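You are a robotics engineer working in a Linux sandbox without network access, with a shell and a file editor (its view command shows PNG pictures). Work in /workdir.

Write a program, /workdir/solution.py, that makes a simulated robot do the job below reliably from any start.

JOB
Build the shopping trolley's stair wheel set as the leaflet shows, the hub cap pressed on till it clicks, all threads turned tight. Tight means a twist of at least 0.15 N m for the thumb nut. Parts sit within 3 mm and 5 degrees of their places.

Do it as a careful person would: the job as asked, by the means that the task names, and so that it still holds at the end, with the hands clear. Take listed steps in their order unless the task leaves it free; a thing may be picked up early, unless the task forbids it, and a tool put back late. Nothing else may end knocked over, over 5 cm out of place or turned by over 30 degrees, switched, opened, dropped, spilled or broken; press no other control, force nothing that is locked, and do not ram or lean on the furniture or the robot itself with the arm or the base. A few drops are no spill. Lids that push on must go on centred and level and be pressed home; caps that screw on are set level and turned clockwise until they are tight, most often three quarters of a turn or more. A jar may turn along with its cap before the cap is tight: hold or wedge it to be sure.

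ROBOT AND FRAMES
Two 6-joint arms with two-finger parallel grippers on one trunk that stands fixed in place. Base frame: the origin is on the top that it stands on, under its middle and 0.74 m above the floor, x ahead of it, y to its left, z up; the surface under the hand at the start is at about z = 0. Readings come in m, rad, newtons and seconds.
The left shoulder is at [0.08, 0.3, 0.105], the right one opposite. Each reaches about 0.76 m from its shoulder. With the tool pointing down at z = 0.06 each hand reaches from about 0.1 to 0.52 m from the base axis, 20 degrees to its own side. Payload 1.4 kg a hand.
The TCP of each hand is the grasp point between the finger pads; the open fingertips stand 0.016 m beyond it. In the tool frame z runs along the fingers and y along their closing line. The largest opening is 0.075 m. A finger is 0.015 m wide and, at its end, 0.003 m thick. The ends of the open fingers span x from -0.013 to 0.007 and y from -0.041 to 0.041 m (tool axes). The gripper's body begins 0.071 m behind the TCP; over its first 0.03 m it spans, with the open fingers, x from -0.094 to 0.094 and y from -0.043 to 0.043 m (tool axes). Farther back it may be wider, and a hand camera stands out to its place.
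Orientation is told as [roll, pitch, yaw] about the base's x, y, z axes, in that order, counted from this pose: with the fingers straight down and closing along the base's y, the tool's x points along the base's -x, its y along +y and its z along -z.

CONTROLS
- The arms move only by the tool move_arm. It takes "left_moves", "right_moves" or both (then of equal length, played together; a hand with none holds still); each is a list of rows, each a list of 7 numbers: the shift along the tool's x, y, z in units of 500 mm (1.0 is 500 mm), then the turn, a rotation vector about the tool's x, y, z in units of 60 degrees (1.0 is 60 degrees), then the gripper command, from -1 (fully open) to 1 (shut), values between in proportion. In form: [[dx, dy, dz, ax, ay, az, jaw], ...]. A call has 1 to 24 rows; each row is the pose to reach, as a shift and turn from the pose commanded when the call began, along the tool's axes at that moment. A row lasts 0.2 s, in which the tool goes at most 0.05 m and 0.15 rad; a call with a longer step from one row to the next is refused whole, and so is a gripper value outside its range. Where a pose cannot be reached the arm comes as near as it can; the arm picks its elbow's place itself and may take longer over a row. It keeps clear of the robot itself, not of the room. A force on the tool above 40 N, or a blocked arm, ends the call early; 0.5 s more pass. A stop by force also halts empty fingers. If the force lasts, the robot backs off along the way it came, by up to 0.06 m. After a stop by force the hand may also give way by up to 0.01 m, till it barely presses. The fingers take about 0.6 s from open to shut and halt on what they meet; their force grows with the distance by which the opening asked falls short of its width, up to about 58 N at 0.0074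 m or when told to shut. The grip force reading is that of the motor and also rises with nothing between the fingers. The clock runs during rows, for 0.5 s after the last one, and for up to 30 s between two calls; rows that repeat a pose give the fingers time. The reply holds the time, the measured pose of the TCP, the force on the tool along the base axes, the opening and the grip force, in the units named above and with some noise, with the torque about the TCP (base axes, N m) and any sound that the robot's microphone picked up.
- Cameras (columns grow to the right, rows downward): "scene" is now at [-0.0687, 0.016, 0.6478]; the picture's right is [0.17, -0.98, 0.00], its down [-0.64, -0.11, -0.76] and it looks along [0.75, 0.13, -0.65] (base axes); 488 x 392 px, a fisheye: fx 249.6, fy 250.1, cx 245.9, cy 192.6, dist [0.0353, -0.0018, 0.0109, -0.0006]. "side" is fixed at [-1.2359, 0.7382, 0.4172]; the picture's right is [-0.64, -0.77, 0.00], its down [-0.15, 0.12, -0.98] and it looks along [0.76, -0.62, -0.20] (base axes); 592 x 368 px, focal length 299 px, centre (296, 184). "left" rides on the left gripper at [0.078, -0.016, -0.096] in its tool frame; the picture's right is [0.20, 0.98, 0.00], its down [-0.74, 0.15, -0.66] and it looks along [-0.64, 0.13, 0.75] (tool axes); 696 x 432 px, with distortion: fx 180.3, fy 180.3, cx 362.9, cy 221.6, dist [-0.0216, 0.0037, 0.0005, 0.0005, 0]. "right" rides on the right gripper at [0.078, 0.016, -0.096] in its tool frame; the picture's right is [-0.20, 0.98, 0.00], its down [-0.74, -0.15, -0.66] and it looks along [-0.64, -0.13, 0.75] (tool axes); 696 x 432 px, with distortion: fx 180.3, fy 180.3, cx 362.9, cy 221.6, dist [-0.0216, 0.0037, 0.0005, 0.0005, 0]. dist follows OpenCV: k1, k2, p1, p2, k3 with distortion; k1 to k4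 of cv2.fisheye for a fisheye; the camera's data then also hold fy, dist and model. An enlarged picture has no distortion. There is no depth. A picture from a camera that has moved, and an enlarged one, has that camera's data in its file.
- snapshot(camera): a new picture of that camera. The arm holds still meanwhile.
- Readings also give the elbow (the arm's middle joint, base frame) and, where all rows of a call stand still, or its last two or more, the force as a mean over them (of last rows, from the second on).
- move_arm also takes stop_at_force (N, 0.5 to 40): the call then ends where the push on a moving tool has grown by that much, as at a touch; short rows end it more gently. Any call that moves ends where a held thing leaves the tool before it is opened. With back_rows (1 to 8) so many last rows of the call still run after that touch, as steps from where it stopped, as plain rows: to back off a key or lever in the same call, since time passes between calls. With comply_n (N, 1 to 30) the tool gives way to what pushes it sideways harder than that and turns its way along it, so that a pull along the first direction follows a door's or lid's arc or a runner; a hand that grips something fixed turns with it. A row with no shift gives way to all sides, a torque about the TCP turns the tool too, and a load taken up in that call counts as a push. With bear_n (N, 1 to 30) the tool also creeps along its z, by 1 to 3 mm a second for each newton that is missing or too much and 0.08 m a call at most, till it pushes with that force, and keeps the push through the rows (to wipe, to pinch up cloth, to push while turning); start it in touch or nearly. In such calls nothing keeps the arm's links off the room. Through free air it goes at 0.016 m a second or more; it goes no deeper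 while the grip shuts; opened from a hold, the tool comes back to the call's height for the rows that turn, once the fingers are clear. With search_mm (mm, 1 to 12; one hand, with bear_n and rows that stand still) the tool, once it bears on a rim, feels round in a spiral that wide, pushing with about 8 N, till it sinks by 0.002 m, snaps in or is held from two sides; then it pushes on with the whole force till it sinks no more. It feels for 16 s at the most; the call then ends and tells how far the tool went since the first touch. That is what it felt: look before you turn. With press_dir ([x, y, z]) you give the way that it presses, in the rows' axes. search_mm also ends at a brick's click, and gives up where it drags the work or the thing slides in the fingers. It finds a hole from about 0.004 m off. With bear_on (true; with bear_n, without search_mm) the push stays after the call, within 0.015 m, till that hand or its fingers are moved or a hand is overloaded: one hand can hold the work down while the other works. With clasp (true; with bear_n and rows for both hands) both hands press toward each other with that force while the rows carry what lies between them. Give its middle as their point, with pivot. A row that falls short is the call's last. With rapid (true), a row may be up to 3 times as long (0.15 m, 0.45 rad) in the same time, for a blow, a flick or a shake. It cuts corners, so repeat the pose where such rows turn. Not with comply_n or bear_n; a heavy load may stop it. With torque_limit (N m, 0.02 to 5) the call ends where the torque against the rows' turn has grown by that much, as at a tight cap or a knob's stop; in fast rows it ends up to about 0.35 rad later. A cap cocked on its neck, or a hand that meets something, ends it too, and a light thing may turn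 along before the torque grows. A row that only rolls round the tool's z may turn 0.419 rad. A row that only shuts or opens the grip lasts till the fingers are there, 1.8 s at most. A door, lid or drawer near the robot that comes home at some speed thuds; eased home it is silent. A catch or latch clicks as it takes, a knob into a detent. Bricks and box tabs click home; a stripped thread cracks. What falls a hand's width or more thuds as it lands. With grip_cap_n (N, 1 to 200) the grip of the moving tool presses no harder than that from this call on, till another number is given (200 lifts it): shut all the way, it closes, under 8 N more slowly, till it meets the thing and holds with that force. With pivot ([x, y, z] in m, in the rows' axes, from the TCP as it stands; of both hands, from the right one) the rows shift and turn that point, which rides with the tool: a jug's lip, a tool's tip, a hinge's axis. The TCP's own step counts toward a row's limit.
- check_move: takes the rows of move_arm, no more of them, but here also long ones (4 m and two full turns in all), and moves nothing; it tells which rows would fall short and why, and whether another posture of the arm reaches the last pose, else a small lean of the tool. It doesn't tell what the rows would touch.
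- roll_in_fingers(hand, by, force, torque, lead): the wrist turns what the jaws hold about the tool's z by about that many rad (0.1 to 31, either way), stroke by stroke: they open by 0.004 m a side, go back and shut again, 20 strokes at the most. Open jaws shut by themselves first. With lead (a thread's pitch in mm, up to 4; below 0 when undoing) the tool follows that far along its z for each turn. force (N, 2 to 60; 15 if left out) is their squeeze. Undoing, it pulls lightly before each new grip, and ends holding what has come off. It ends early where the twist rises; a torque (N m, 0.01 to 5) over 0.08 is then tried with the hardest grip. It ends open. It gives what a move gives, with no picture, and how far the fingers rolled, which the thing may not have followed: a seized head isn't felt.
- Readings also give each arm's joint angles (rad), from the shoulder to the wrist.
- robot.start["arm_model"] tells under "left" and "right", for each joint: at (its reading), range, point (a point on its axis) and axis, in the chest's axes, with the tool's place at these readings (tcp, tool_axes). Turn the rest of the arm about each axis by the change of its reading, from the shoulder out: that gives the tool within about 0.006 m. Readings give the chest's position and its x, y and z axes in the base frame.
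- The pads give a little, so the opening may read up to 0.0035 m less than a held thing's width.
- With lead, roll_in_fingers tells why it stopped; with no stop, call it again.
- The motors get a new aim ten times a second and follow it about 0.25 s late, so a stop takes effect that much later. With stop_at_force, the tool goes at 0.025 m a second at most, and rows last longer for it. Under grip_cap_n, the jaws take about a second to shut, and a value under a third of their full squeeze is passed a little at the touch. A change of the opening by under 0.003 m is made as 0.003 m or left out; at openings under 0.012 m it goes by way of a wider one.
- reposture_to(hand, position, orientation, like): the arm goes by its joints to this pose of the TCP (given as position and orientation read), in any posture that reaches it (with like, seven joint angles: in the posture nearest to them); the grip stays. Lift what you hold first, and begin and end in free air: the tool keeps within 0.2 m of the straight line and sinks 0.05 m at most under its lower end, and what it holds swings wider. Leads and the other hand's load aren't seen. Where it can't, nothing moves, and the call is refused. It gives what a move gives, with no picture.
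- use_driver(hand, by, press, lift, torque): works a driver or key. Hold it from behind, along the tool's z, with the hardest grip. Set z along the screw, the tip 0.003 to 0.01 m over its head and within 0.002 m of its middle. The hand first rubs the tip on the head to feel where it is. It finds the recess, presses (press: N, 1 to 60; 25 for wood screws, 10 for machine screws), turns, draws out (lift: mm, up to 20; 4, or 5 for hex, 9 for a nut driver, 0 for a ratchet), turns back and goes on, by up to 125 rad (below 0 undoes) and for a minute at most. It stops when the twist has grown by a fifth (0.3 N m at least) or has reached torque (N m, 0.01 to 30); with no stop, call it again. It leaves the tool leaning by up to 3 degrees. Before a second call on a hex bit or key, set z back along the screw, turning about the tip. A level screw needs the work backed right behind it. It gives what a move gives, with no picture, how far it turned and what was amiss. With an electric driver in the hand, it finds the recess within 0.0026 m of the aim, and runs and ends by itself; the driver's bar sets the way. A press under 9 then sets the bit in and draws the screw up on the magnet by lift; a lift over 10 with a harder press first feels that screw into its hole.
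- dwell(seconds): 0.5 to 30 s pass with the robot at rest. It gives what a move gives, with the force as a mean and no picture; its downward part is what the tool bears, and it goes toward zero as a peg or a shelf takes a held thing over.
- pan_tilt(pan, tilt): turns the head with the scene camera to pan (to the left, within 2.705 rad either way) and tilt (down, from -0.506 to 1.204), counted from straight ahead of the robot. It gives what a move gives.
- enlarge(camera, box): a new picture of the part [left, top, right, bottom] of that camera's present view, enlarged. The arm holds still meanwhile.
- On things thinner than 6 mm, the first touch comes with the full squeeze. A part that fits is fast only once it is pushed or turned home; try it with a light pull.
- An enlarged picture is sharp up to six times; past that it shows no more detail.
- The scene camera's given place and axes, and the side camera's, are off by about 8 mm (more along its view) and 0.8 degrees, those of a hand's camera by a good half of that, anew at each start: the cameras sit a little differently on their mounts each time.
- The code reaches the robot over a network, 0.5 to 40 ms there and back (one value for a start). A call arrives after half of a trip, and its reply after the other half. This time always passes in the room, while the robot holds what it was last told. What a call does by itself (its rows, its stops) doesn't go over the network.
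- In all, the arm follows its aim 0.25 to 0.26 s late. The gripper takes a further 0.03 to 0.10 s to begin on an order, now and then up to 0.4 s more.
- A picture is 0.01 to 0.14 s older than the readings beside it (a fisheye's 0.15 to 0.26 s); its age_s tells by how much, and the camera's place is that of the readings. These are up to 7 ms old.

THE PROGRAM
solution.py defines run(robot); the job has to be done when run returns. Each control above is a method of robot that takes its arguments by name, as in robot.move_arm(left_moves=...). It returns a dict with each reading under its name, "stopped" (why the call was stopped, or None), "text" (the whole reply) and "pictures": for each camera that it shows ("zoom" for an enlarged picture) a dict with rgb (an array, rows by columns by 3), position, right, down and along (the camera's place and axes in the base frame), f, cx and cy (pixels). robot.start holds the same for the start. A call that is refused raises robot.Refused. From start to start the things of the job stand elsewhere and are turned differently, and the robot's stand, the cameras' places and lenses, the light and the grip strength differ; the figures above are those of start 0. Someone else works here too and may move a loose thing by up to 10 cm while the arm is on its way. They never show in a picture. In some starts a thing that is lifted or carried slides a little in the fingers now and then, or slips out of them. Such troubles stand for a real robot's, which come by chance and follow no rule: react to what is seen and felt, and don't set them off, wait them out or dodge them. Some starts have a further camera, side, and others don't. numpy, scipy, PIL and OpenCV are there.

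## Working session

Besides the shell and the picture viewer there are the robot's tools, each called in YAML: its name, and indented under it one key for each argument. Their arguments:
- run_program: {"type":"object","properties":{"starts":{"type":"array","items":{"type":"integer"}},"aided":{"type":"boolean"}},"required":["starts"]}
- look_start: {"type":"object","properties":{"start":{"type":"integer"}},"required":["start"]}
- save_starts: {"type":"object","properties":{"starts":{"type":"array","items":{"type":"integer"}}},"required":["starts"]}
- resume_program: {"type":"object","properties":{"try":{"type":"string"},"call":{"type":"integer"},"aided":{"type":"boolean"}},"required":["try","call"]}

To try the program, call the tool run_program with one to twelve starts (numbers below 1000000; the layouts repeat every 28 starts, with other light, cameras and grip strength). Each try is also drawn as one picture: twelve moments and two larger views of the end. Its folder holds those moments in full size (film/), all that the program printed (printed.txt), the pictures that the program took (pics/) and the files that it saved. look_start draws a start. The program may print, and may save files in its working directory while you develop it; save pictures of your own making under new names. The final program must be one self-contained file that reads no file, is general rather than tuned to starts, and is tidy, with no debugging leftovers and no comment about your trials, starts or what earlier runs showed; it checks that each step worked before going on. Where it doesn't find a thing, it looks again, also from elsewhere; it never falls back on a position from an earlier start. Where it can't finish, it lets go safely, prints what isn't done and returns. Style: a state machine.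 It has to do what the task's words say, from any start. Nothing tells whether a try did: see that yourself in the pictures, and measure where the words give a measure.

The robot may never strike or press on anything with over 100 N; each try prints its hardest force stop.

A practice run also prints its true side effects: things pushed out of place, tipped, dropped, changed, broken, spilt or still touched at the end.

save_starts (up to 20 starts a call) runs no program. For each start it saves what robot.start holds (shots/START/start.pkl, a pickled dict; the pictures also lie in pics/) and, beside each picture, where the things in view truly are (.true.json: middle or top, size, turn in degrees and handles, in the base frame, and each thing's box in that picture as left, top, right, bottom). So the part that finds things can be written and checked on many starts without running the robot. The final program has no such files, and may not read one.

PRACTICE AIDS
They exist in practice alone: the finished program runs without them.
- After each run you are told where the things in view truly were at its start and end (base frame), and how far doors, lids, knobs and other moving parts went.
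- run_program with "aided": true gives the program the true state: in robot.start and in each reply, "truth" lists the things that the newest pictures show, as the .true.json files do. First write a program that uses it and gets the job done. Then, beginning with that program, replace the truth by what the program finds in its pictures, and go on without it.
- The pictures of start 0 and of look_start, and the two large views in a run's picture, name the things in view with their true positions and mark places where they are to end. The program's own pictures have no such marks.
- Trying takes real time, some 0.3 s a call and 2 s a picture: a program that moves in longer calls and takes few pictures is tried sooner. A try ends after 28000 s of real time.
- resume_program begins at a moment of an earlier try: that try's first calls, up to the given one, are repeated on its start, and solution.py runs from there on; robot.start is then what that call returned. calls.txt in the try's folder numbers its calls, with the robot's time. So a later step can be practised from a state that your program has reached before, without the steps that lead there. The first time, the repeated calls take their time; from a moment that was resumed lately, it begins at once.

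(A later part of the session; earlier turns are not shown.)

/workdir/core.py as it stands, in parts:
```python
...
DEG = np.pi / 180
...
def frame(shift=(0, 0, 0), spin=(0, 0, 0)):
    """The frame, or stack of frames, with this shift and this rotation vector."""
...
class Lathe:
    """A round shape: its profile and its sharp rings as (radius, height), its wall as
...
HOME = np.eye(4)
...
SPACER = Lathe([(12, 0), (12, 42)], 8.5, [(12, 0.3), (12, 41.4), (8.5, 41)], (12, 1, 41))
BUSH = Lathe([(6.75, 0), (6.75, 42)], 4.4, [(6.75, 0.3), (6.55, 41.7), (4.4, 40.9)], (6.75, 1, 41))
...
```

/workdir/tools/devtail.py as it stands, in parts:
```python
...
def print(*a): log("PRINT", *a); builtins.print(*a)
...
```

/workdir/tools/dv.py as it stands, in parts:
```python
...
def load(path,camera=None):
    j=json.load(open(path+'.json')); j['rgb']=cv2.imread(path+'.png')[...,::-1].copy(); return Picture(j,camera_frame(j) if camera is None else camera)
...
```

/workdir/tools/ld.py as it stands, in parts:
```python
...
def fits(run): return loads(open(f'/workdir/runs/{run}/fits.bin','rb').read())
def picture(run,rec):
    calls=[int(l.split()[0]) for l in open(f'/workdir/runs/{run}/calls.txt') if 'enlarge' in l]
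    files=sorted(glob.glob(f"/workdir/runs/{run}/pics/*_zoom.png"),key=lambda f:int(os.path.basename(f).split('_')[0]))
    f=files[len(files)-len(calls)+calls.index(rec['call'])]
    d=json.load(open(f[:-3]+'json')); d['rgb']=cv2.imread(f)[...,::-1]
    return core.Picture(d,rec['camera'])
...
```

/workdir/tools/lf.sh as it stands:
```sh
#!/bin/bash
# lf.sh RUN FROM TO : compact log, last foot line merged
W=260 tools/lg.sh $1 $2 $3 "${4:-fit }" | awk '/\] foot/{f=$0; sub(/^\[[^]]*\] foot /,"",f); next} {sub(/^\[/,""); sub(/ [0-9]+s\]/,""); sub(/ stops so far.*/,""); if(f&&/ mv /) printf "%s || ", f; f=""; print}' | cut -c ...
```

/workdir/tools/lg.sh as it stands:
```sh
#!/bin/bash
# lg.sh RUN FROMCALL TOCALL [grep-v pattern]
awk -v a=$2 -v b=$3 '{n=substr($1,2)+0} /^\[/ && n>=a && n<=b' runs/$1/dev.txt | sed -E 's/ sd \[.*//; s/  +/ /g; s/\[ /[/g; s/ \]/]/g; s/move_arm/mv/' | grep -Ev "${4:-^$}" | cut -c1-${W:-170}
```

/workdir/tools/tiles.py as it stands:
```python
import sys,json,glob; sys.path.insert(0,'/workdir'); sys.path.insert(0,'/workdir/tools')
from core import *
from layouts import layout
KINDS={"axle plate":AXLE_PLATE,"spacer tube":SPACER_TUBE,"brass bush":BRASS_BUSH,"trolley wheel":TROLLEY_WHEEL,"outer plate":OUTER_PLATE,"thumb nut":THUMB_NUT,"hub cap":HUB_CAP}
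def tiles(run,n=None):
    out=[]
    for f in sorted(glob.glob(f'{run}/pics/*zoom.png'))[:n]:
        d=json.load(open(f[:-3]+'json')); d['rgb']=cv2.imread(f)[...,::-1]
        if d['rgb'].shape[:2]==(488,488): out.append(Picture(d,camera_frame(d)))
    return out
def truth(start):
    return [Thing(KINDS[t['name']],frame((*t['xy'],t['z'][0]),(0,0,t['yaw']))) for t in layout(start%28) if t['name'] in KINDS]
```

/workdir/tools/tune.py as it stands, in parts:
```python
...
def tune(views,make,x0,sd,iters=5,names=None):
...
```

```bash
cd /workdir && python3 - <<'E'
import json,glob
for t in json.load(open(glob.glob('shots/0/pics/*scene*.true.json')[0])) if isinstance(json.load(open(glob.glob('shots/0/pics/*scene*.true.json')[0])),list) else json.load(open(glob.glob('shots/0/pics/*scene*.true.json')[0])).get('things',[]):
    print(t['name'],t.get('size'),t.get('foot_top_z'))
E
cat > /tmp/t1.py <<'E'
import sys; sys.path.insert(0,'/workdir/tools')
from ld import *
from core import *
import types; sys.modules['dv']=types.ModuleType('dv'); sys.modules['dv'].__dict__.update({k:v for k,v in core.__dict__.items() if not k.startswith('__')})
from tune import tune
np.set_printoptions(precision=2,suppress=True,linewidth=200)
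which=sys.argv[1]; SH={'bush':BUSH,'spacer':SPACER}[which]; shift={'bush':1.45,'spacer':0.35}[which]
views=[]
for s in (57,58,62,66,73,77,79,81):
    run=f'025_start{s}'; F=fits(run); seen=set()
    R=[r for r in F if r['body'][0][0] is SH and len(r['body'])==1 and 'genexpr' in r['who'] and r['spread'][0]==3]
    R=R[1::3] if s!=58 else R[1::7]
    for r in R:
        p=picture(run,r); ray=r['pose'][:3,3]-p.eye; ray/=abs(ray@r['pose'][:3,2])
        views.append((p,frame(ray*shift)@r['pose'],r['hiders'],np.r_[2,2,0.25,3*DEG,3*DEG,1e-4]))
print(len(views))
def make(x): return [(Lathe(np.c_[SH.radii,SH.heights],SH.bore,[(x[0],x[1]),(x[2],x[3]),(x[4],x[5])],(x[6],1,41)),HOME)]
x0=list(np.ravel(SH.rings))+[SH.wall[0]]
x,poses=tune(views,make,x0,[.1,.15,.3,.6,.3,.6,.2],iters=4)
for v,po in list(zip(views,poses))[:30]: print('%.0f:%.2f'%(np.degrees(np.arccos((v[0].eye-po[:3,3])@po[:3,2]/norm(v[0].eye-po[:3,3]))),(inv(v[1])@po)[2,3]),end=' ')
E
python3 /tmp/t1.py bush; echo; python3 /tmp/t1.py spacer
```

```text
axle plate [0.132, 0.117, 0.064] [0.0, 0.064]
spacer tube [0.024, 0.024, 0.042] [0.012, 0.054]
brass bush [0.014, 0.013, 0.042] [0.012, 0.054]
trolley wheel [0.076, 0.076, 0.04] [0.0, 0.04]
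brass bush [0.014, 0.013, 0.042] [0.012, 0.054]
trolley wheel [0.076, 0.076, 0.04] [0.0, 0.04]
brass bush [0.014, 0.013, 0.042] [0.012, 0.054]
trolley wheel [0.076, 0.076, 0.04] [0.0, 0.04]
outer plate [0.131, 0.118, 0.019] [0.0, 0.019]
thumb nut [0.026, 0.026, 0.017] [0.0, 0.017]
thumb nut [0.026, 0.026, 0.017] [0.0, 0.017]
thumb nut [0.026, 0.026, 0.017] [0.0, 0.017]
hub cap [0.034, 0.034, 0.016] [0.0, 0.017]
centre post [0.025, 0.025, 0.08] [0.0, 0.08]
flan mould [0.051, 0.051, 0.05] [0.0, 0.05]
carrying knob [0.036, 0.036, 0.022] [0.0, 0.022]
35
0 match 0.490 [ 6.92  0.33  6.67 41.6   4.51 40.83  6.93]
1 match 0.882 [ 6.98  0.36  6.65 41.66  4.51 40.94  6.96]
2 match 0.907 [ 6.98  0.35  6.63 41.76  4.5  41.03  6.96]
3 match 0.915 [ 6.98  0.35  6.61 41.83  4.49 41.09  6.96]
sd [0.03 0.14 0.03 0.14 0.02 0.14 0.02]
30:0.02 30:0.03 30:0.00 30:-0.00 30:-0.04 49:0.03 49:0.02 52:0.06 53:0.01 55:-0.00 56:-0.03 30:0.02 30:0.01 30:-0.00 30:-0.01 30:0.00 30:-0.00 30:-0.01 30:0.01 31:0.02 31:0.02 31:0.02 31:0.01 31:0.01 31:-0.03 31:-0.02 31:-0.01 29:-0.00 29:-0.01 29:-0.01 
14
0 match 0.797 [12.06  0.32 11.98 41.64  8.53 41.11 12.02]
1 match 0.809 [12.08  0.32 11.97 41.67  8.54 41.13 12.02]
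2 match 0.850 [12.06  0.32 11.96 41.71  8.54 41.15 12.03]
3 match 0.856 [12.06  0.32 11.96 41.72  8.53 41.16 12.03]
sd [0.05 0.13 0.03 0.09 0.03 0.09 0.03]
30:0.00 61:-0.06 61:0.04 61:0.06 62:0.05 63:0.02 63:0.01 30:0.02 30:0.00 31:-0.01 32:-0.01 30:0.00 29:0.02 32:-0.00 
```

```bash
cd /workdir && ls runs/025_start62 | grep -v "^fit" ; grep -h "SITS hub" runs/025_*/dev.txt; for s in 62 66 73; do a=$(grep "STATE enter hub" runs/025_start$s/dev.txt | head -1 | sed -E 's/^\[([0-9]+).*/\1/'); echo "== $s"; W2=230 tools/lf.sh 025_start$s $a $((a+24)) "sight_axle" | sed -E 's/ M \[[^]]*\]//; s/\|\| ([0-9]+) mv [0-9]+ \[[^]]*\]/\1/' | cut -c1-120 | head -18; done
```

```text
calls.txt
ckpt.pkl
dev.txt
film
film.png
pics
printed.txt
solution.py
[1040 1216s] SITS hub cap [ 0.01 -0.05  0.16  0.25 -0.05 -0.  ] T(7,-2,1.1|z56 y-85)
[1017 1241s] SITS hub cap [ 0.14 -0.04  0.4  -0.02 -0.03  0.  ] T(0,-0,0.6|z56 y-35)
[1013 1238s] SITS hub cap [-0.21 -0.09  0.44 -0.12  0.03  0.  ] T(8,-2,0.8|z56 y-23)
== 62
1015 fit 394 fit_held<<genexpr> match 0.80 n 87 step [0. -0.01 0.04 0.02 0.04 -0.]
1015 fit 395 fit_held<<genexpr> match 0.81 n 88 step [-0.14 0.02 0.3 0.02 0.05 0.]
1015 held [1.02 -0.05 16.64 74.74 -163.29 -0.93] bias -0.2
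1015 STATE enter hub cap
[0.55 0.28 70.33 -0.01 -0.08 0.42] push 0.6 1016 F [2.9, -1.1, 0.9] w 33.1 27.3
[0.33 1.17 66.92 0.03 0.12 0.3] push 0.9 1017 F [-0.3, 0.5, 1.1] w 33.1 26.7
[0.16 -0.24 65.82 -0.01 0.08 0.13] push 1.1 1018 F [0.1, 0.0, 0.4] w 33.1 26.9
1018 STATE push_home hub cap
[0.08 0.53 61.44 -0.16 -0.11 -0.22] push 0.4 1019 F [-0.3, 0.3, 1.4] w 33.1 27.0
[0.24 0.19 58.5 -0. 0.07 -0.27] push 1.4 1020 F [1.3, 0.6, 4.0] w 33.1 27.5
[-0.07 -0.14 56.72 -0.09 0.14 -0.28] push 4.0 1021 F [-0.3, 0.6, 4.8] w 33.1 27.3
[-0.3 -0.66 56.65 -0.51 -0.56 0.11] push 4.8 1022 F [0.1, 1.1, 6.8] w 33.1 26.8
[-0.36 -0.66 56.12 -0.47 -0.43 -0.01] push 6.8 1023 F [-2.2, 0.8, 8.9] w 33.1 27.1
[-0.14 -0.61 55.92 -0.47 -0.43 0.05] push 8.9 1024 F [-2.3, 0.5, 11.8] w 33.1 26.9
[-0.09 -0.62 55.69 -0.44 -0.23 -0.] push 11.8 1025 F [-0.9, 2.0, 13.2] w 33.1 27.4 heard: snap |
[-0.05 -0.23 54.93 -0.08 -0.01 -0.1] push 13.2 1026 F [-0.6, 2.0, 15.8] w 33.1 27.4
[-0.09 -0.36 54.84 -0.29 0.01 -0.05] push 15.8 1027 F [0.0, 1.9, 18.8] w 33.1 27.3
[0.01 -0.38 54.65 -0.29 0.02 -0.05] push 18.8 1028 F [-0.8, 3.5, 19.4] w 33.1 26.9
== 66
998 fit 408 fit_held<<genexpr> match 0.77 n 81 step [-0.04 0.02 0.07 -0.02 -0.04 0.]
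998 fit 409 fit_held<<genexpr> match 0.83 n 89 step [-0.24 0.07 0.39 -0.02 -0.09 0.]
998 held [0.96 -0.03 17.99 -84.12 -159.06 0.02] bias -0.5
998 STATE enter hub cap
[0.39 0.56 69.91 0.02 -0.01 -0.04] push 0.7 999 F [-0.5, -0.5, 0.9] w 32.8 29.9 
[0.19 0.28 68.12 0.02 -0.01 -0.04] push 0.9 1000 F [0.6, -0.2, 0.4] w 32.8 30.1 
1000 STATE push_home hub cap
[0.4 -0.02 64.83 0.07 0.03 -0.04] push 0.4 1001 F [-0.4, 0.0, 2.3] w 32.8 31.1 
[0.04 0.28 57.64 0.07 0.02 -0.04] push 2.3 1002 F [1.7, 0.2, 6.5] w 32.8 30.5 
[-0.01 0.13 57.45 0.02 -0.01 -0.04] push 6.5 1003 F [0.7, 1.0, 10.0] w 32.8 30.3 
[0.01 0.06 57.15 -0.23 -0.05 -0.04] push 10.0 1004 F [1.1, -0.2, 11.9] w 32.8 30.2 
[0.23 0.03 56.85 -0.23 -0.05 -0.04] push 11.9 1005 F [1.8, 1.9, 16.2] w 32.8 30.2 
[-0.06 -0.23 56.56 -0.55 -0.29 -0.04] push 16.2 1006 F [1.3, 0.3, 19.5] w 32.8 29.7 
[0.24 -0.13 55.27 -0.39 -0.31 0.14] push 19.5 1007 F [-0.5, -0.1, 20.1] w 32.9 31.1 heard: snap
[0.1 -0.31 52.67 -0.39 -0.31 0.14] push 20.1 1008 F [0.7, 1.0, 24.3] w 32.9 30.9 
[-0.05 -0.65 52.37 -0.14 0.02 0.08] push 24.3 1009 F [1.2, 0.2, 26.4] w 32.9 30.8 
[-0.92 1.23 50.55 0.28 0.33 0.13] push 26.4 1010 F [1.1, 0.7, 28.5] w 32.9 30.8 
[-0.82 1.68 49.64 0.51 0.5 0.25] push 28.5 1011 F [0.6, 0.9, 32.9] w 32.9 30.5 
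== 73
989 fit 394 fit_held<<genexpr> match 0.87 n 92 step [0.01 0.01 0.01 0.05 0.04 -0.]
989 fit 395 fit_held<<genexpr> match 0.87 n 92 step [-0.04 -0.01 0.09 0.09 0.03 -0.]
989 held [0.34 -0.16 18.63 -51.47 -171.99 -0.4] bias -0.7
989 STATE enter hub cap
[-0.15 -0.42 69.17 -0.17 0.15 -0.21] push -0.7 990 F [0.2, 0.7, 0.5] w 33.1 26.6 
[-1.05 -0.53 68.36 -0.1 0.17 -0.21] push 0.5 991 F [3.9, 1.5, 1.5] w 33.1 26.2 
[-0.38 -0.49 67.39 -0.24 0.06 -0.21] push 1.5 992 F [0.1, 0.0, -0.1] w 33.1 26.3 
[-0.57 -0.37 65.1 0.1 -0.25 -0.15] push -0.1 993 F [0.0, 0.9, 0.2] w 33.1 26.2 
993 STATE push_home hub cap
[0.07 0.08 61.9 0.1 -0.25 -0.15] push 0.2 994 F [1.4, 0.3, 0.8] w 33.1 26.2 
[0.21 0.28 58.25 0.18 -0.02 0.02] push 0.8 995 F [1.3, 0.5, 4.2] w 33.1 26.6 
[0.45 0.16 57.29 0.2 -0.1 0.03] push 4.2 996 F [2.8, 0.9, 8.7] w 33.1 26.8 
[0.33 -0.04 57.1 0.2 -0.1 0.02] push 8.7 997 F [1.7, 0.8, 11.5] w 33.1 26.5 
[0.33 -0.15 56.83 0.01 -0.39 0.02] push 11.5 998 F [3.9, 0.9, 13.3] w 33.1 26.0 heard: snap
[0.82 -0.12 55.93 -0.34 -0.29 0.02] push 13.3 999 F [2.2, 1.3, 15.1] w 33.1 26.5 
[0.83 -0.2 55.77 -0.4 -0.59 0.03] push 15.1 1000 F [3.7, 2.1, 19.7] w 33.1 26.3 
[0.78 -0.49 55.68 -0.4 -0.59 -0.09] push 19.7 1001 F [0.5, 1.3, 20.9] w 33.1 26.5 
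[0.65 -0.63 55.49 -0.5 -0.73 -0.08] push 20.9 1002 F [1.0, 0.3, 23.9] w 33.1 26.0 
```

```bash
cd /workdir && grep -h "SITS outer" runs/025_*/dev.txt | cut -c1-100; W2=230 tools/lf.sh 025_start79 684 704 "XXX" | sed -E 's/ M \[[^]]*\]//' | cut -c1-140 | grep -v check; echo; W2=230 tools/lf.sh 025_start79 826 862 "XXX" | sed -E 's/\|\| ([0-9]+) mv [0-9]+ \[[^]]*\]/\1/' | cut -c1-140 | head -60
```

```text
[433 459s] SITS outer plate [ 0.48  0.16  0.15 -0.32 -0.31  0.05] T(11,0,0.4|z49 y6)
[1339 1146s] SITS outer plate [-0.44  0.34  1.05  0.25  0.24 -0.37] T(13,-6,0.5|z49 y20)
[468 484s] SITS outer plate [ 0.04 -0.09 -0.09  0.04 -0.17 -0.06] T(7,-0,0.5|z49 y-8)
[476 518s] SITS outer plate [ 0.25  0.37  0.13  0.21 -0.15 -0.17] T(1,1,0.5|z49 y12)
[444 480s] SITS outer plate [ 0.53 -0.02  0.61 -0.54 -0.31 -0.07] T(8,0,1.0|z49 y-13)
[496 516s] SITS outer plate [-0.35 -0.06  1.07  0.03  0.28 -0.11] T(11,-1,1.0|z49 y-14)
[568 586s] SITS outer plate [ 0.25  1.05 -0.29 -0.3  -0.02 -0.09] T(3,3,0.4|z49 y0)
[480 485s] SITS outer plate [-0.11  0.12  0.57  0.29  0.05  0.08] T(3,0,0.7|z49 y-19)
684 mv 1 {'grip_cap_n': 30} [477.3 371. 23.2] F [4.0, 0.6, 1.1] w 24.5 25.9 
685 fit 282 fit_held<<genexpr> match 0.56 n 22 step [-1.77 -0.38 -0.05 -0.03 0.08 -0.]
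685 fit 283 fit_held<<genexpr> match 1.00 n 39 step [-0.65 -0.61 -2.02 -0.11 -0.28 -0.]
685 SLID -0.05148875530218788 [0.79 -0.47 2.01 0.15 -0.26 -0.]
685 fit 284 fit_held<sight_held match 0.61 n 23 step [-1.28 0.12 -0.06 0.03 -0.4 0.]
685 held [-0.67 0.19 21.92 -14.99 178.88 -0.04] bias 2.0
686 mv 6 [477.8 370.8 47.6] F [6.0, 0.9, 0.7] w 24.5 25.8 
687 fit 285 fit_held<<genexpr> match 0.78 n 29 step [-0.12 0.05 -0.03 0.01 -0.82 -0.]
687 fit 286 fit_held<<genexpr> match 0.95 n 37 step [1.17 -0.13 -1.74 -0.02 0.31 0.]
687 SLID 0.21833678795030664 [-1.18 -0.33 1.75 -0.03 0.31 -0.]
687 fit 287 fit_held<sight_held match 0.76 n 28 step [-1.44 0.16 -0.05 0.02 -1.15 0.]
687 held [-1.12 0.22 22.09 -14.92 178.04 -0.15] bias 2.0
687 STATE bring thumb nut
698 stroke range [1.55 1.24 0.93 0.62 0.31 0. -0.31 -0.62 -0.93 -1.24 -1.55]
699 mv 22 [294.8 300.2 91.1] F [0.8, -0.8, 1.4] w 24.5 25.7 
700 fit 288 fit_held<<genexpr> match 0.84 n 31 step [-0.06 0.11 -0.02 -0.03 -0.65 -0.]
700 fit 289 fit_held<<genexpr> match 0.95 n 37 step [1.44 -0.13 -1.93 0. 1.08 0.]
700 SLID 0.04461864621565326 [-1.58 -0.4 1.95 -0.18 1.06 0.]
700 fit 290 fit_held<sight_held match 0.46 n 16 step [1.15 -1.06 0.03 -0.06 -0.06 -0.]
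700 PRINT In 'bring': the thumb nut does not lie in the fingers as it should.
700 STATE recover thumb nut
701 mv 3 [294.8 299.8 85.1] F [-1.0, 0.5, 4.6] w 24.5 25.9 
702 mv 2 [294.9 299.7 84.9] F [1.2, 1.1, 8.3] w 24.5 26.4 
702 STATE release thumb nut
[-1.3 -0.05 59.81 0.51 0.23 -0.35] push 8.3 || 703 mv 1 [292.4 298.9 77.8] F [-0.4, 0.2, 0.4] w 37.5 0.1 
704 mv 4 [291. 298.1 95.6] F [0.2, 0.4, -0.8] w 37.5 0.0 
704 STATE inspect thumb nut

826 mv 1 [199.3 351.5 70.8] F [-0.4, -1.7, 1.0] M [0.03, 0.01, 0.01] w 40.0 0.1 
827 fit 338 sight<sight_axle match 0.65 n 176 step [1.34 -0.3 0.29 -0.2 -0.03 0.28]
827 fit 339 sight_seated<leave_nut match 0.46 n 19 step [0.02 -0.23 -1.74 0.06 0.01 0.]
827 SITS thumb nut [0. -0.21 4.96 0.06 -0.03 0.] T(3,2,1.3|z60 y173)
828 mv 4 [197.7 350.9 90.7] F [0.1, 0.7, -2.0] M [0.02, -0.01, 0.01] w 40.0 0.0 
829 fit 340 sight<sight_axle match 0.65 n 226 step [0.14 0.63 0.35 -0.23 -0.07 -0.06]
829 fit 341 sight_seated<check_nut match 0.68 n 25 step [0.03 -0.32 -1.96 0.09 0. -0.]
829 SITS thumb nut [0.03 -0.32 3.01 0.09 0. -0.] T(3,2,-0.6|z60 y173)
829 STATE wind thumb nut
830 mv 18 {'rapid': True} [202.7 349.4 74.2] F [1.2, 1.2, 1.2] M [0.0, -0.03, 0.0] w 40.0 0.0 
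831 mv 3 [201.6 350.2 79.5] F [0.4, 2.0, 0.0] M [-0.07, 0.01, -0.08] w 40.0 0.0 
832 mv 2 [200.8 350.5 81.5] F [0.3, -0.9, -0.1] M [0.0, -0.03, 0.03] w 40.0 0.1 
833 mv 1 {'grip_cap_n': 30} [203. 352.4 82.] F [0.5, -1.0, 0.0] M [0.07, -0.03, 0.01] w 24.5 25.7 
834 mv 16 {'rapid': True} [202.7 352.7 76.5] F [1.3, 0.4, 9.7] M [-0.08, 0.04, 0.06] w 24.5 25.9 
835 mv 1 [198.1 352.2 70.1] F [-1.6, -0.7, 1.9] M [-0.02, -0.04, 0.04] w 39.5 0.1 
836 fit 342 sight<sight_axle match 0.76 n 210 step [-0.5 -4.3 0.19 -0.33 0.33 2.54]
836 fit 343 sight_seated<leave_nut match 0.93 n 38 step [0.03 -0.16 -0.12 0.05 -0.01 0.]
836 SITS thumb nut [0.03 -0.16 2.89 0.05 -0.01 0.] T(4,2,-1.3|z60 y41)
836 STATE wind thumb nut
837 mv 14 {'rapid': True} [201.9 346.4 76.1] F [0.9, -1.1, 2.0] M [0.06, 0.01, -0.05] w 39.5 0.0 
838 mv 3 [202.9 350.6 77.7] F [-0.2, -1.3, -0.8] M [-0.04, -0.03, -0.03] w 39.5 0.1 
839 mv 2 [204.8 354.5 81.2] F [-0.7, -0.3, -1.1] M [-0.05, -0.02, -0.03] w 39.5 0.0 
840 mv 1 {'grip_cap_n': 30} [206.3 356.3 81.2] F [-0.1, 0.9, -0.5] M [-0.02, 0.0, -0.03] w 0.0 29.5 
840 PRINT In 'wind': the nut is not in the fingers.
840 STATE recover thumb nut
841 mv 3 [205.2 355.3 77.4] F [-2.4, -1.1, 3.7] M [0.15, -0.01, 0.0] w 0.0 29.4 
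842 mv 2 [203. 353.1 72.8] F [0.3, 0.2, 3.4] M [0.07, 0.06, -0.02] w 0.0 29.4 
843 mv 1 [202.4 353.4 68.9] F [0.2, 0.1, 0.8] M [-0.05, 0.02, 0.01] w 14.0 0.0 
844 mv 8 [201.3 352.4 119.9] F [-0.1, 0.1, -0.6] M [0.04, -0.04, -0.02] w 14.0 0.1 
845 mv 3 [179.1 215.2 44.] F [0.7, 0.6, 0.4] M [0.04, 0.04, 0.03] w 0.3 0.0 
846 mv 2 [179.2 214. 42.7] F [-1.2, 1.7, -0.5] M [-0.02, 0.04, -0.02] w 0.3 0.0 
847 mv 6 [178. 212.6 77.1] F [-1.0, -2.1, -0.3] M [-0.04, -0.02, 0.03] w 0.3 0.0 
848 mv 24 [405.6 -185.8 324.9] F [-1.2, 0.4, -0.8] M [0.02, -0.05, -0.06] w 75.0 0.2 
849 mv 7 [381.8 -290. 354.9] F [-0.2, 1.0, -0.4] M [0.06, 0.01, -0.05] w 75.0 0.2 
849 STATE choose thumb nut
849 STATE arrange 
850 mv 23 [232.9 305.4 118.2] F [-0.9, 0.1, -0.4] M [-0.01, 0.04, 0.03] w 14.0 0.1 
851 fit 344 sight<sight_axle match 0.22 n 103 step [6.85 6.77 0.01 -0. 0.15 -4.24]
852 fit 345 sight<sight_axle match 0.48 n 240 step [24.68 -20.82 0.35 0.36 0.11 -10.87]
853 fit 346 sight<sight_axle match 0.49 n 242 step [25.06 -20.86 0.53 0.57 -0.21 -11.5]
854 fit 347 sight<sight_axle match 0.27 n 156 step [3.55 -15.25 0.31 0.12 -0.25 10.64]
855 fit 348 sight<sight_axle match 0.51 n 252 step [-31.61 20.52 0.56 0.67 0.03 -11.28]
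856 fit 349 sight<sight_axle match 0.23 n 115 step [-19.1 -44.65 -0.07 -0.05 0.05 -12.67]
857 fit 350 sight<sight_axle match 0.19 n 108 step [-34.1 -45.19 0.05 0. -0.03 -13.44]
858 fit 351 sight<sight_axle match 0.21 n 114 step [-45.03 -8.36 -0. -0.22 0.03 0.57]
859 fit 352 sight<sight_axle match 0.28 n 120 step [44.8 30.43 0.19 -0.1 -0.02 -16.72]
860 fit 353 sight<sight_axle match 0.22 n 130 step [44.92 41.83 0.25 0.02 -0.36 9.92]
861 fit 354 sight<sight_axle match 0.29 n 143 step [11.96 45.45 0.21 0.14 -0.03 19.72]
861 PRINT In 'arrange': the axle plate is not to be seen.
861 STATE recover 
862 mv 3 [231.5 304.5 110.1] F [0.4, -0.1, 0.1] M [0.03, -0.02, -0.02] w 14.0 0.0 
```

```bash
cd /workdir && grep -ho "heard: [^|]*" runs/02[45]_*/dev.txt | sort | uniq -c; grep -h "PRINT" runs/024_*/dev.txt | grep -v "Not done" | sed -E 's/^\[[^]]*\] //' | cut -c1-90 | sort | uniq -c | sort -rn | head -20; grep -h "SLID" runs/02[45]_*/dev.txt | awk '{v=$4; if (v>1.8||v<-1.8) print}' | cut -c1-110 | head -20; cat /tmp/w1.py | head -30
```

```text
      3 heard: snap
      1 heard: snap 
     28 PRINT In 'hold': the helper does not see the set.
      7 PRINT In 'arrange': there is no room to take the axle plate.
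      5 PRINT In 'recover': the place is out of reach.
      4 PRINT In 'survey': the place is out of reach.
      2 PRINT In 'survey': the right arm stopped short: reach.
      2 PRINT In 'finish': the place is out of reach.
      2 PRINT In 'approach': the wheel is no longer where it was.
      1 PRINT In 'wind': the left arm stopped short: stopped in row 13 (left hand): the held thing
      1 PRINT In 'recover': the right arm stopped short: reach.
      1 PRINT In 'grasp': the spacer tube does not lie in the fingers as it should.
      1 PRINT In 'calibrate': the right arm stopped short: reach.
      1 PRINT In 'calibrate': the left arm stopped short: reach.
      1 PRINT In 'bring': the left arm stopped short: stopped in row 5 (left hand): the held thing
      1 PRINT In 'bring': the left arm stopped short: stopped in row 4 (left hand): the held thing
      1 PRINT In 'approach': the thumb nut is no longer where it was.
      1 PRINT In 'approach': the spacer tube is no longer where it was.
      1 PRINT In 'approach': the outer plate is no longer where it was.
[346 379s] SLID 2.583836775418561 [ 0.   -0.22 -2.34  0.2  -0.36  0.  ]
[575 500s] SLID 2.4369992727463377 [ 0.56 -1.34 -1.28  2.97  1.24 -0.05]
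[589 509s] SLID -1.8138603325868665 [-0.75  1.78  1.36 -3.34 -1.38  0.03]
[450 462s] SLID 7.571726665793882 [-0.19  0.24 -7.35  0.01 -0.04  0.15]
import re,sys
for run in sys.argv[1:]:
    print('==',run); out=''; state=''; last=None
    for l in open(f'/workdir/runs/{run}/dev.txt'):
        m=re.search(r'STATE (\w+)',l)
        if m:
            state=m[1]
            if state in('reach_nut','tighten','hold','recover','catch_thread'): out+=('\n' if state in('reach_nut','catch_thread') else '')+f'<{state[:5]}{l.split()[0][1:]}> '
        if 'SITS thumb' in l:
            v=re.search(r'\[([^\]]*)\] T\((.*?)\|z(\d+)',l[l.index('SITS'):]); 
            if v: out+='%.1f '%float(v[1].split()[2])
        if 'rapid' in l and state=='wind':
            w=float(re.search(r' w ([\d.]+)',l)[1]); M=eval(re.search(r'M (\[.*?\])',l)[1])
            if w<30 and abs(M[2])>0.1: out+='(%.2f) '%M[2]
        if 'PRINT' in l: out+='!'+l.split('PRINT')[1][:50].strip()+'! '
    print(out)
```

```bash
cd /workdir && grep -H "the held thing" runs/024_*/dev.txt | grep -v PRINT | cut -c1-420; for r in $(grep -l "bring': the left arm stopped short: stopped in row" runs/024_*/dev.txt); do a=$(grep -m1 "bring': the left arm stopped" $r | sed -E 's/^\[([0-9]+).*/\1/'); d=$(basename $(dirname $r)); echo "== $d"; W2=200 tools/lf.sh $d $((a-5)) $((a+60)) "fit |pan_tilt|STATE verify|STATE choose| mv " | cut -c1-190 | head -24; done
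```

```text
runs/024_start56/dev.txt:[173 209s]     move_arm 18  [177.5 165.2 128.4] F [0.3, -1.1, 2.0] M [-0.02, 0.06, -0.04] w 0.4 0.1 stopped in row 5 (left hand): the held thing left the tool; the commanded pose is now the measured one stopped in row 5 (left hand): the held thing left the tool; the commanded pose is now the measured one
runs/024_start68/dev.txt:[785 868s]     move_arm 14 {'rapid': True} [356.4 293.3  74. ] F [-3.4, 0.3, -1.8] M [-0.03, -0.02, -0.01] w 0.0 6.6 stopped in row 13 (left hand): the held thing left the tool; the commanded pose is now the measured one stopped in row 13 (left hand): the held thing left the tool; the commanded pose is now the measured one
runs/024_start81/dev.txt:[328 339s]     move_arm 18  [238.1 467.4 127.8] F [2.7, 2.7, 1.2] M [0.01, -0.01, -0.04] w 0.0 0.1 stopped in row 4 (left hand): the held thing left the tool; the commanded pose is now the measured one stopped in row 4 (left hand): the held thing left the tool; the commanded pose is now the measured one
== 024_start56
168 SLID -0.0274784762538971 [-1.06 0.63 1.3 0.01 -0.4 0.]
168 held [1.12 0.18 39.59 -90.6 -155.24 0.73]
170 held [1.12 0.02 39.56 -90.55 -155.16 0.55]
170 STATE bring brass bush
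171 check: left hand would fall short: row 3, 4 (row 3: the arm would meet the robot's body; short by 0.008 m and 0.0 rad; no clear posture reaches the last pose from here; it does with the 
173 PRINT In 'bring': the left arm stopped short: stopped in row 5 (left hand): the held thing left the tool; the commanded pose is now the measured one.
173 STATE recover brass bush
178 STATE search 
195 leads [('brass', 'T(-1,-9,0.0|z12 y-104)'), ('brass', 'T(-1,-10,0.0|z12 y-132)'), ('brass', 'T(7,-15,0.0|z12 y-104)'), ('brass', 'T(7,-15,0.0|z12 y-132)'), ('brass', 'T(-1,-10,5.0|z7 y-4
198 verified True brass bush T(3,-9,0.2|z12 y-132)
198 STATE approach brass bush
203 part T(4,-8,0.3|z12 y-132) grip -0.004470038326883863 0.0
203 STATE grasp brass bush
209 held [1.85 0.04 40.97 -91.18 -154.44 0.67]
211 SLID -0.07685059882613388 [-0.68 0.63 1.53 -0.59 -0.09 -0.]
211 held [1.94 -0.25 40.82 -91.15 -154.38 0.1]
211 STATE bring brass bush
212 check: left hand would fall short: row 3, 4 (row 3: the arm would meet the robot's body; short by 0.007 m and 0.0 rad; no clear posture reaches the last pose from here; it does with the 
215 SLID -0.3254797173682249 [-0.5 0.91 1.77 -0.33 -0.4 -0.]
215 held [2.24 -0.09 40.43 -91.21 -154.49 0.37]
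216 STATE align brass bush
227 SLID 0.03290967960930402 [-0.49 0.59 1.42 -0.41 -0.25 -0.]
227 held [2.25 -0.09 40.41 -91.21 -154.5 0.36]
227 STATE enter brass bush
== 024_start81
324 held [0.34 0.06 46.26 73.24 -164.26 0.14]
326 held [0.3 0.08 46.28 73.24 -164.25 0.19]
326 STATE bring wheel
328 PRINT In 'bring': the left arm stopped short: stopped in row 4 (left hand): the held thing left the tool; the commanded pose is now the measured one.
328 STATE recover wheel
333 STATE search 
350 leads [('wheel', 'T(-2,-16,0.0|z0 y-106)'), ('wheel', 'T(-4,-20,0.0|z0 y-106)'), ('wheel', 'T(-3,-23,0.0|z0 y-106)'), ('wheel', 'T(7,-3,-7.0|z7 y-161)'), ('wheel', 'T(2,-10,-7.0|z7 y-161
353 verified True wheel T(2,0,0.0|z0 y-106)
353 STATE approach wheel
359 part T(2,-1,-0.4|z0 y-106) grip 0.002207349039886619 0.0
359 STATE grasp wheel
363 held [-0.22 -0.2 45.48 80.38 -161.05 -0.31]
365 held [-0.17 -0.22 45.43 -80.38 161.05 0.42]
365 STATE bring wheel
368 held [-0.13 -0.22 45.39 80.36 -161.02 -0.46]
369 STATE align wheel
382 held [-0.09 -0.22 45.35 80.36 -161.01 -0.51]
382 STATE enter wheel
385 STATE push_home wheel
```

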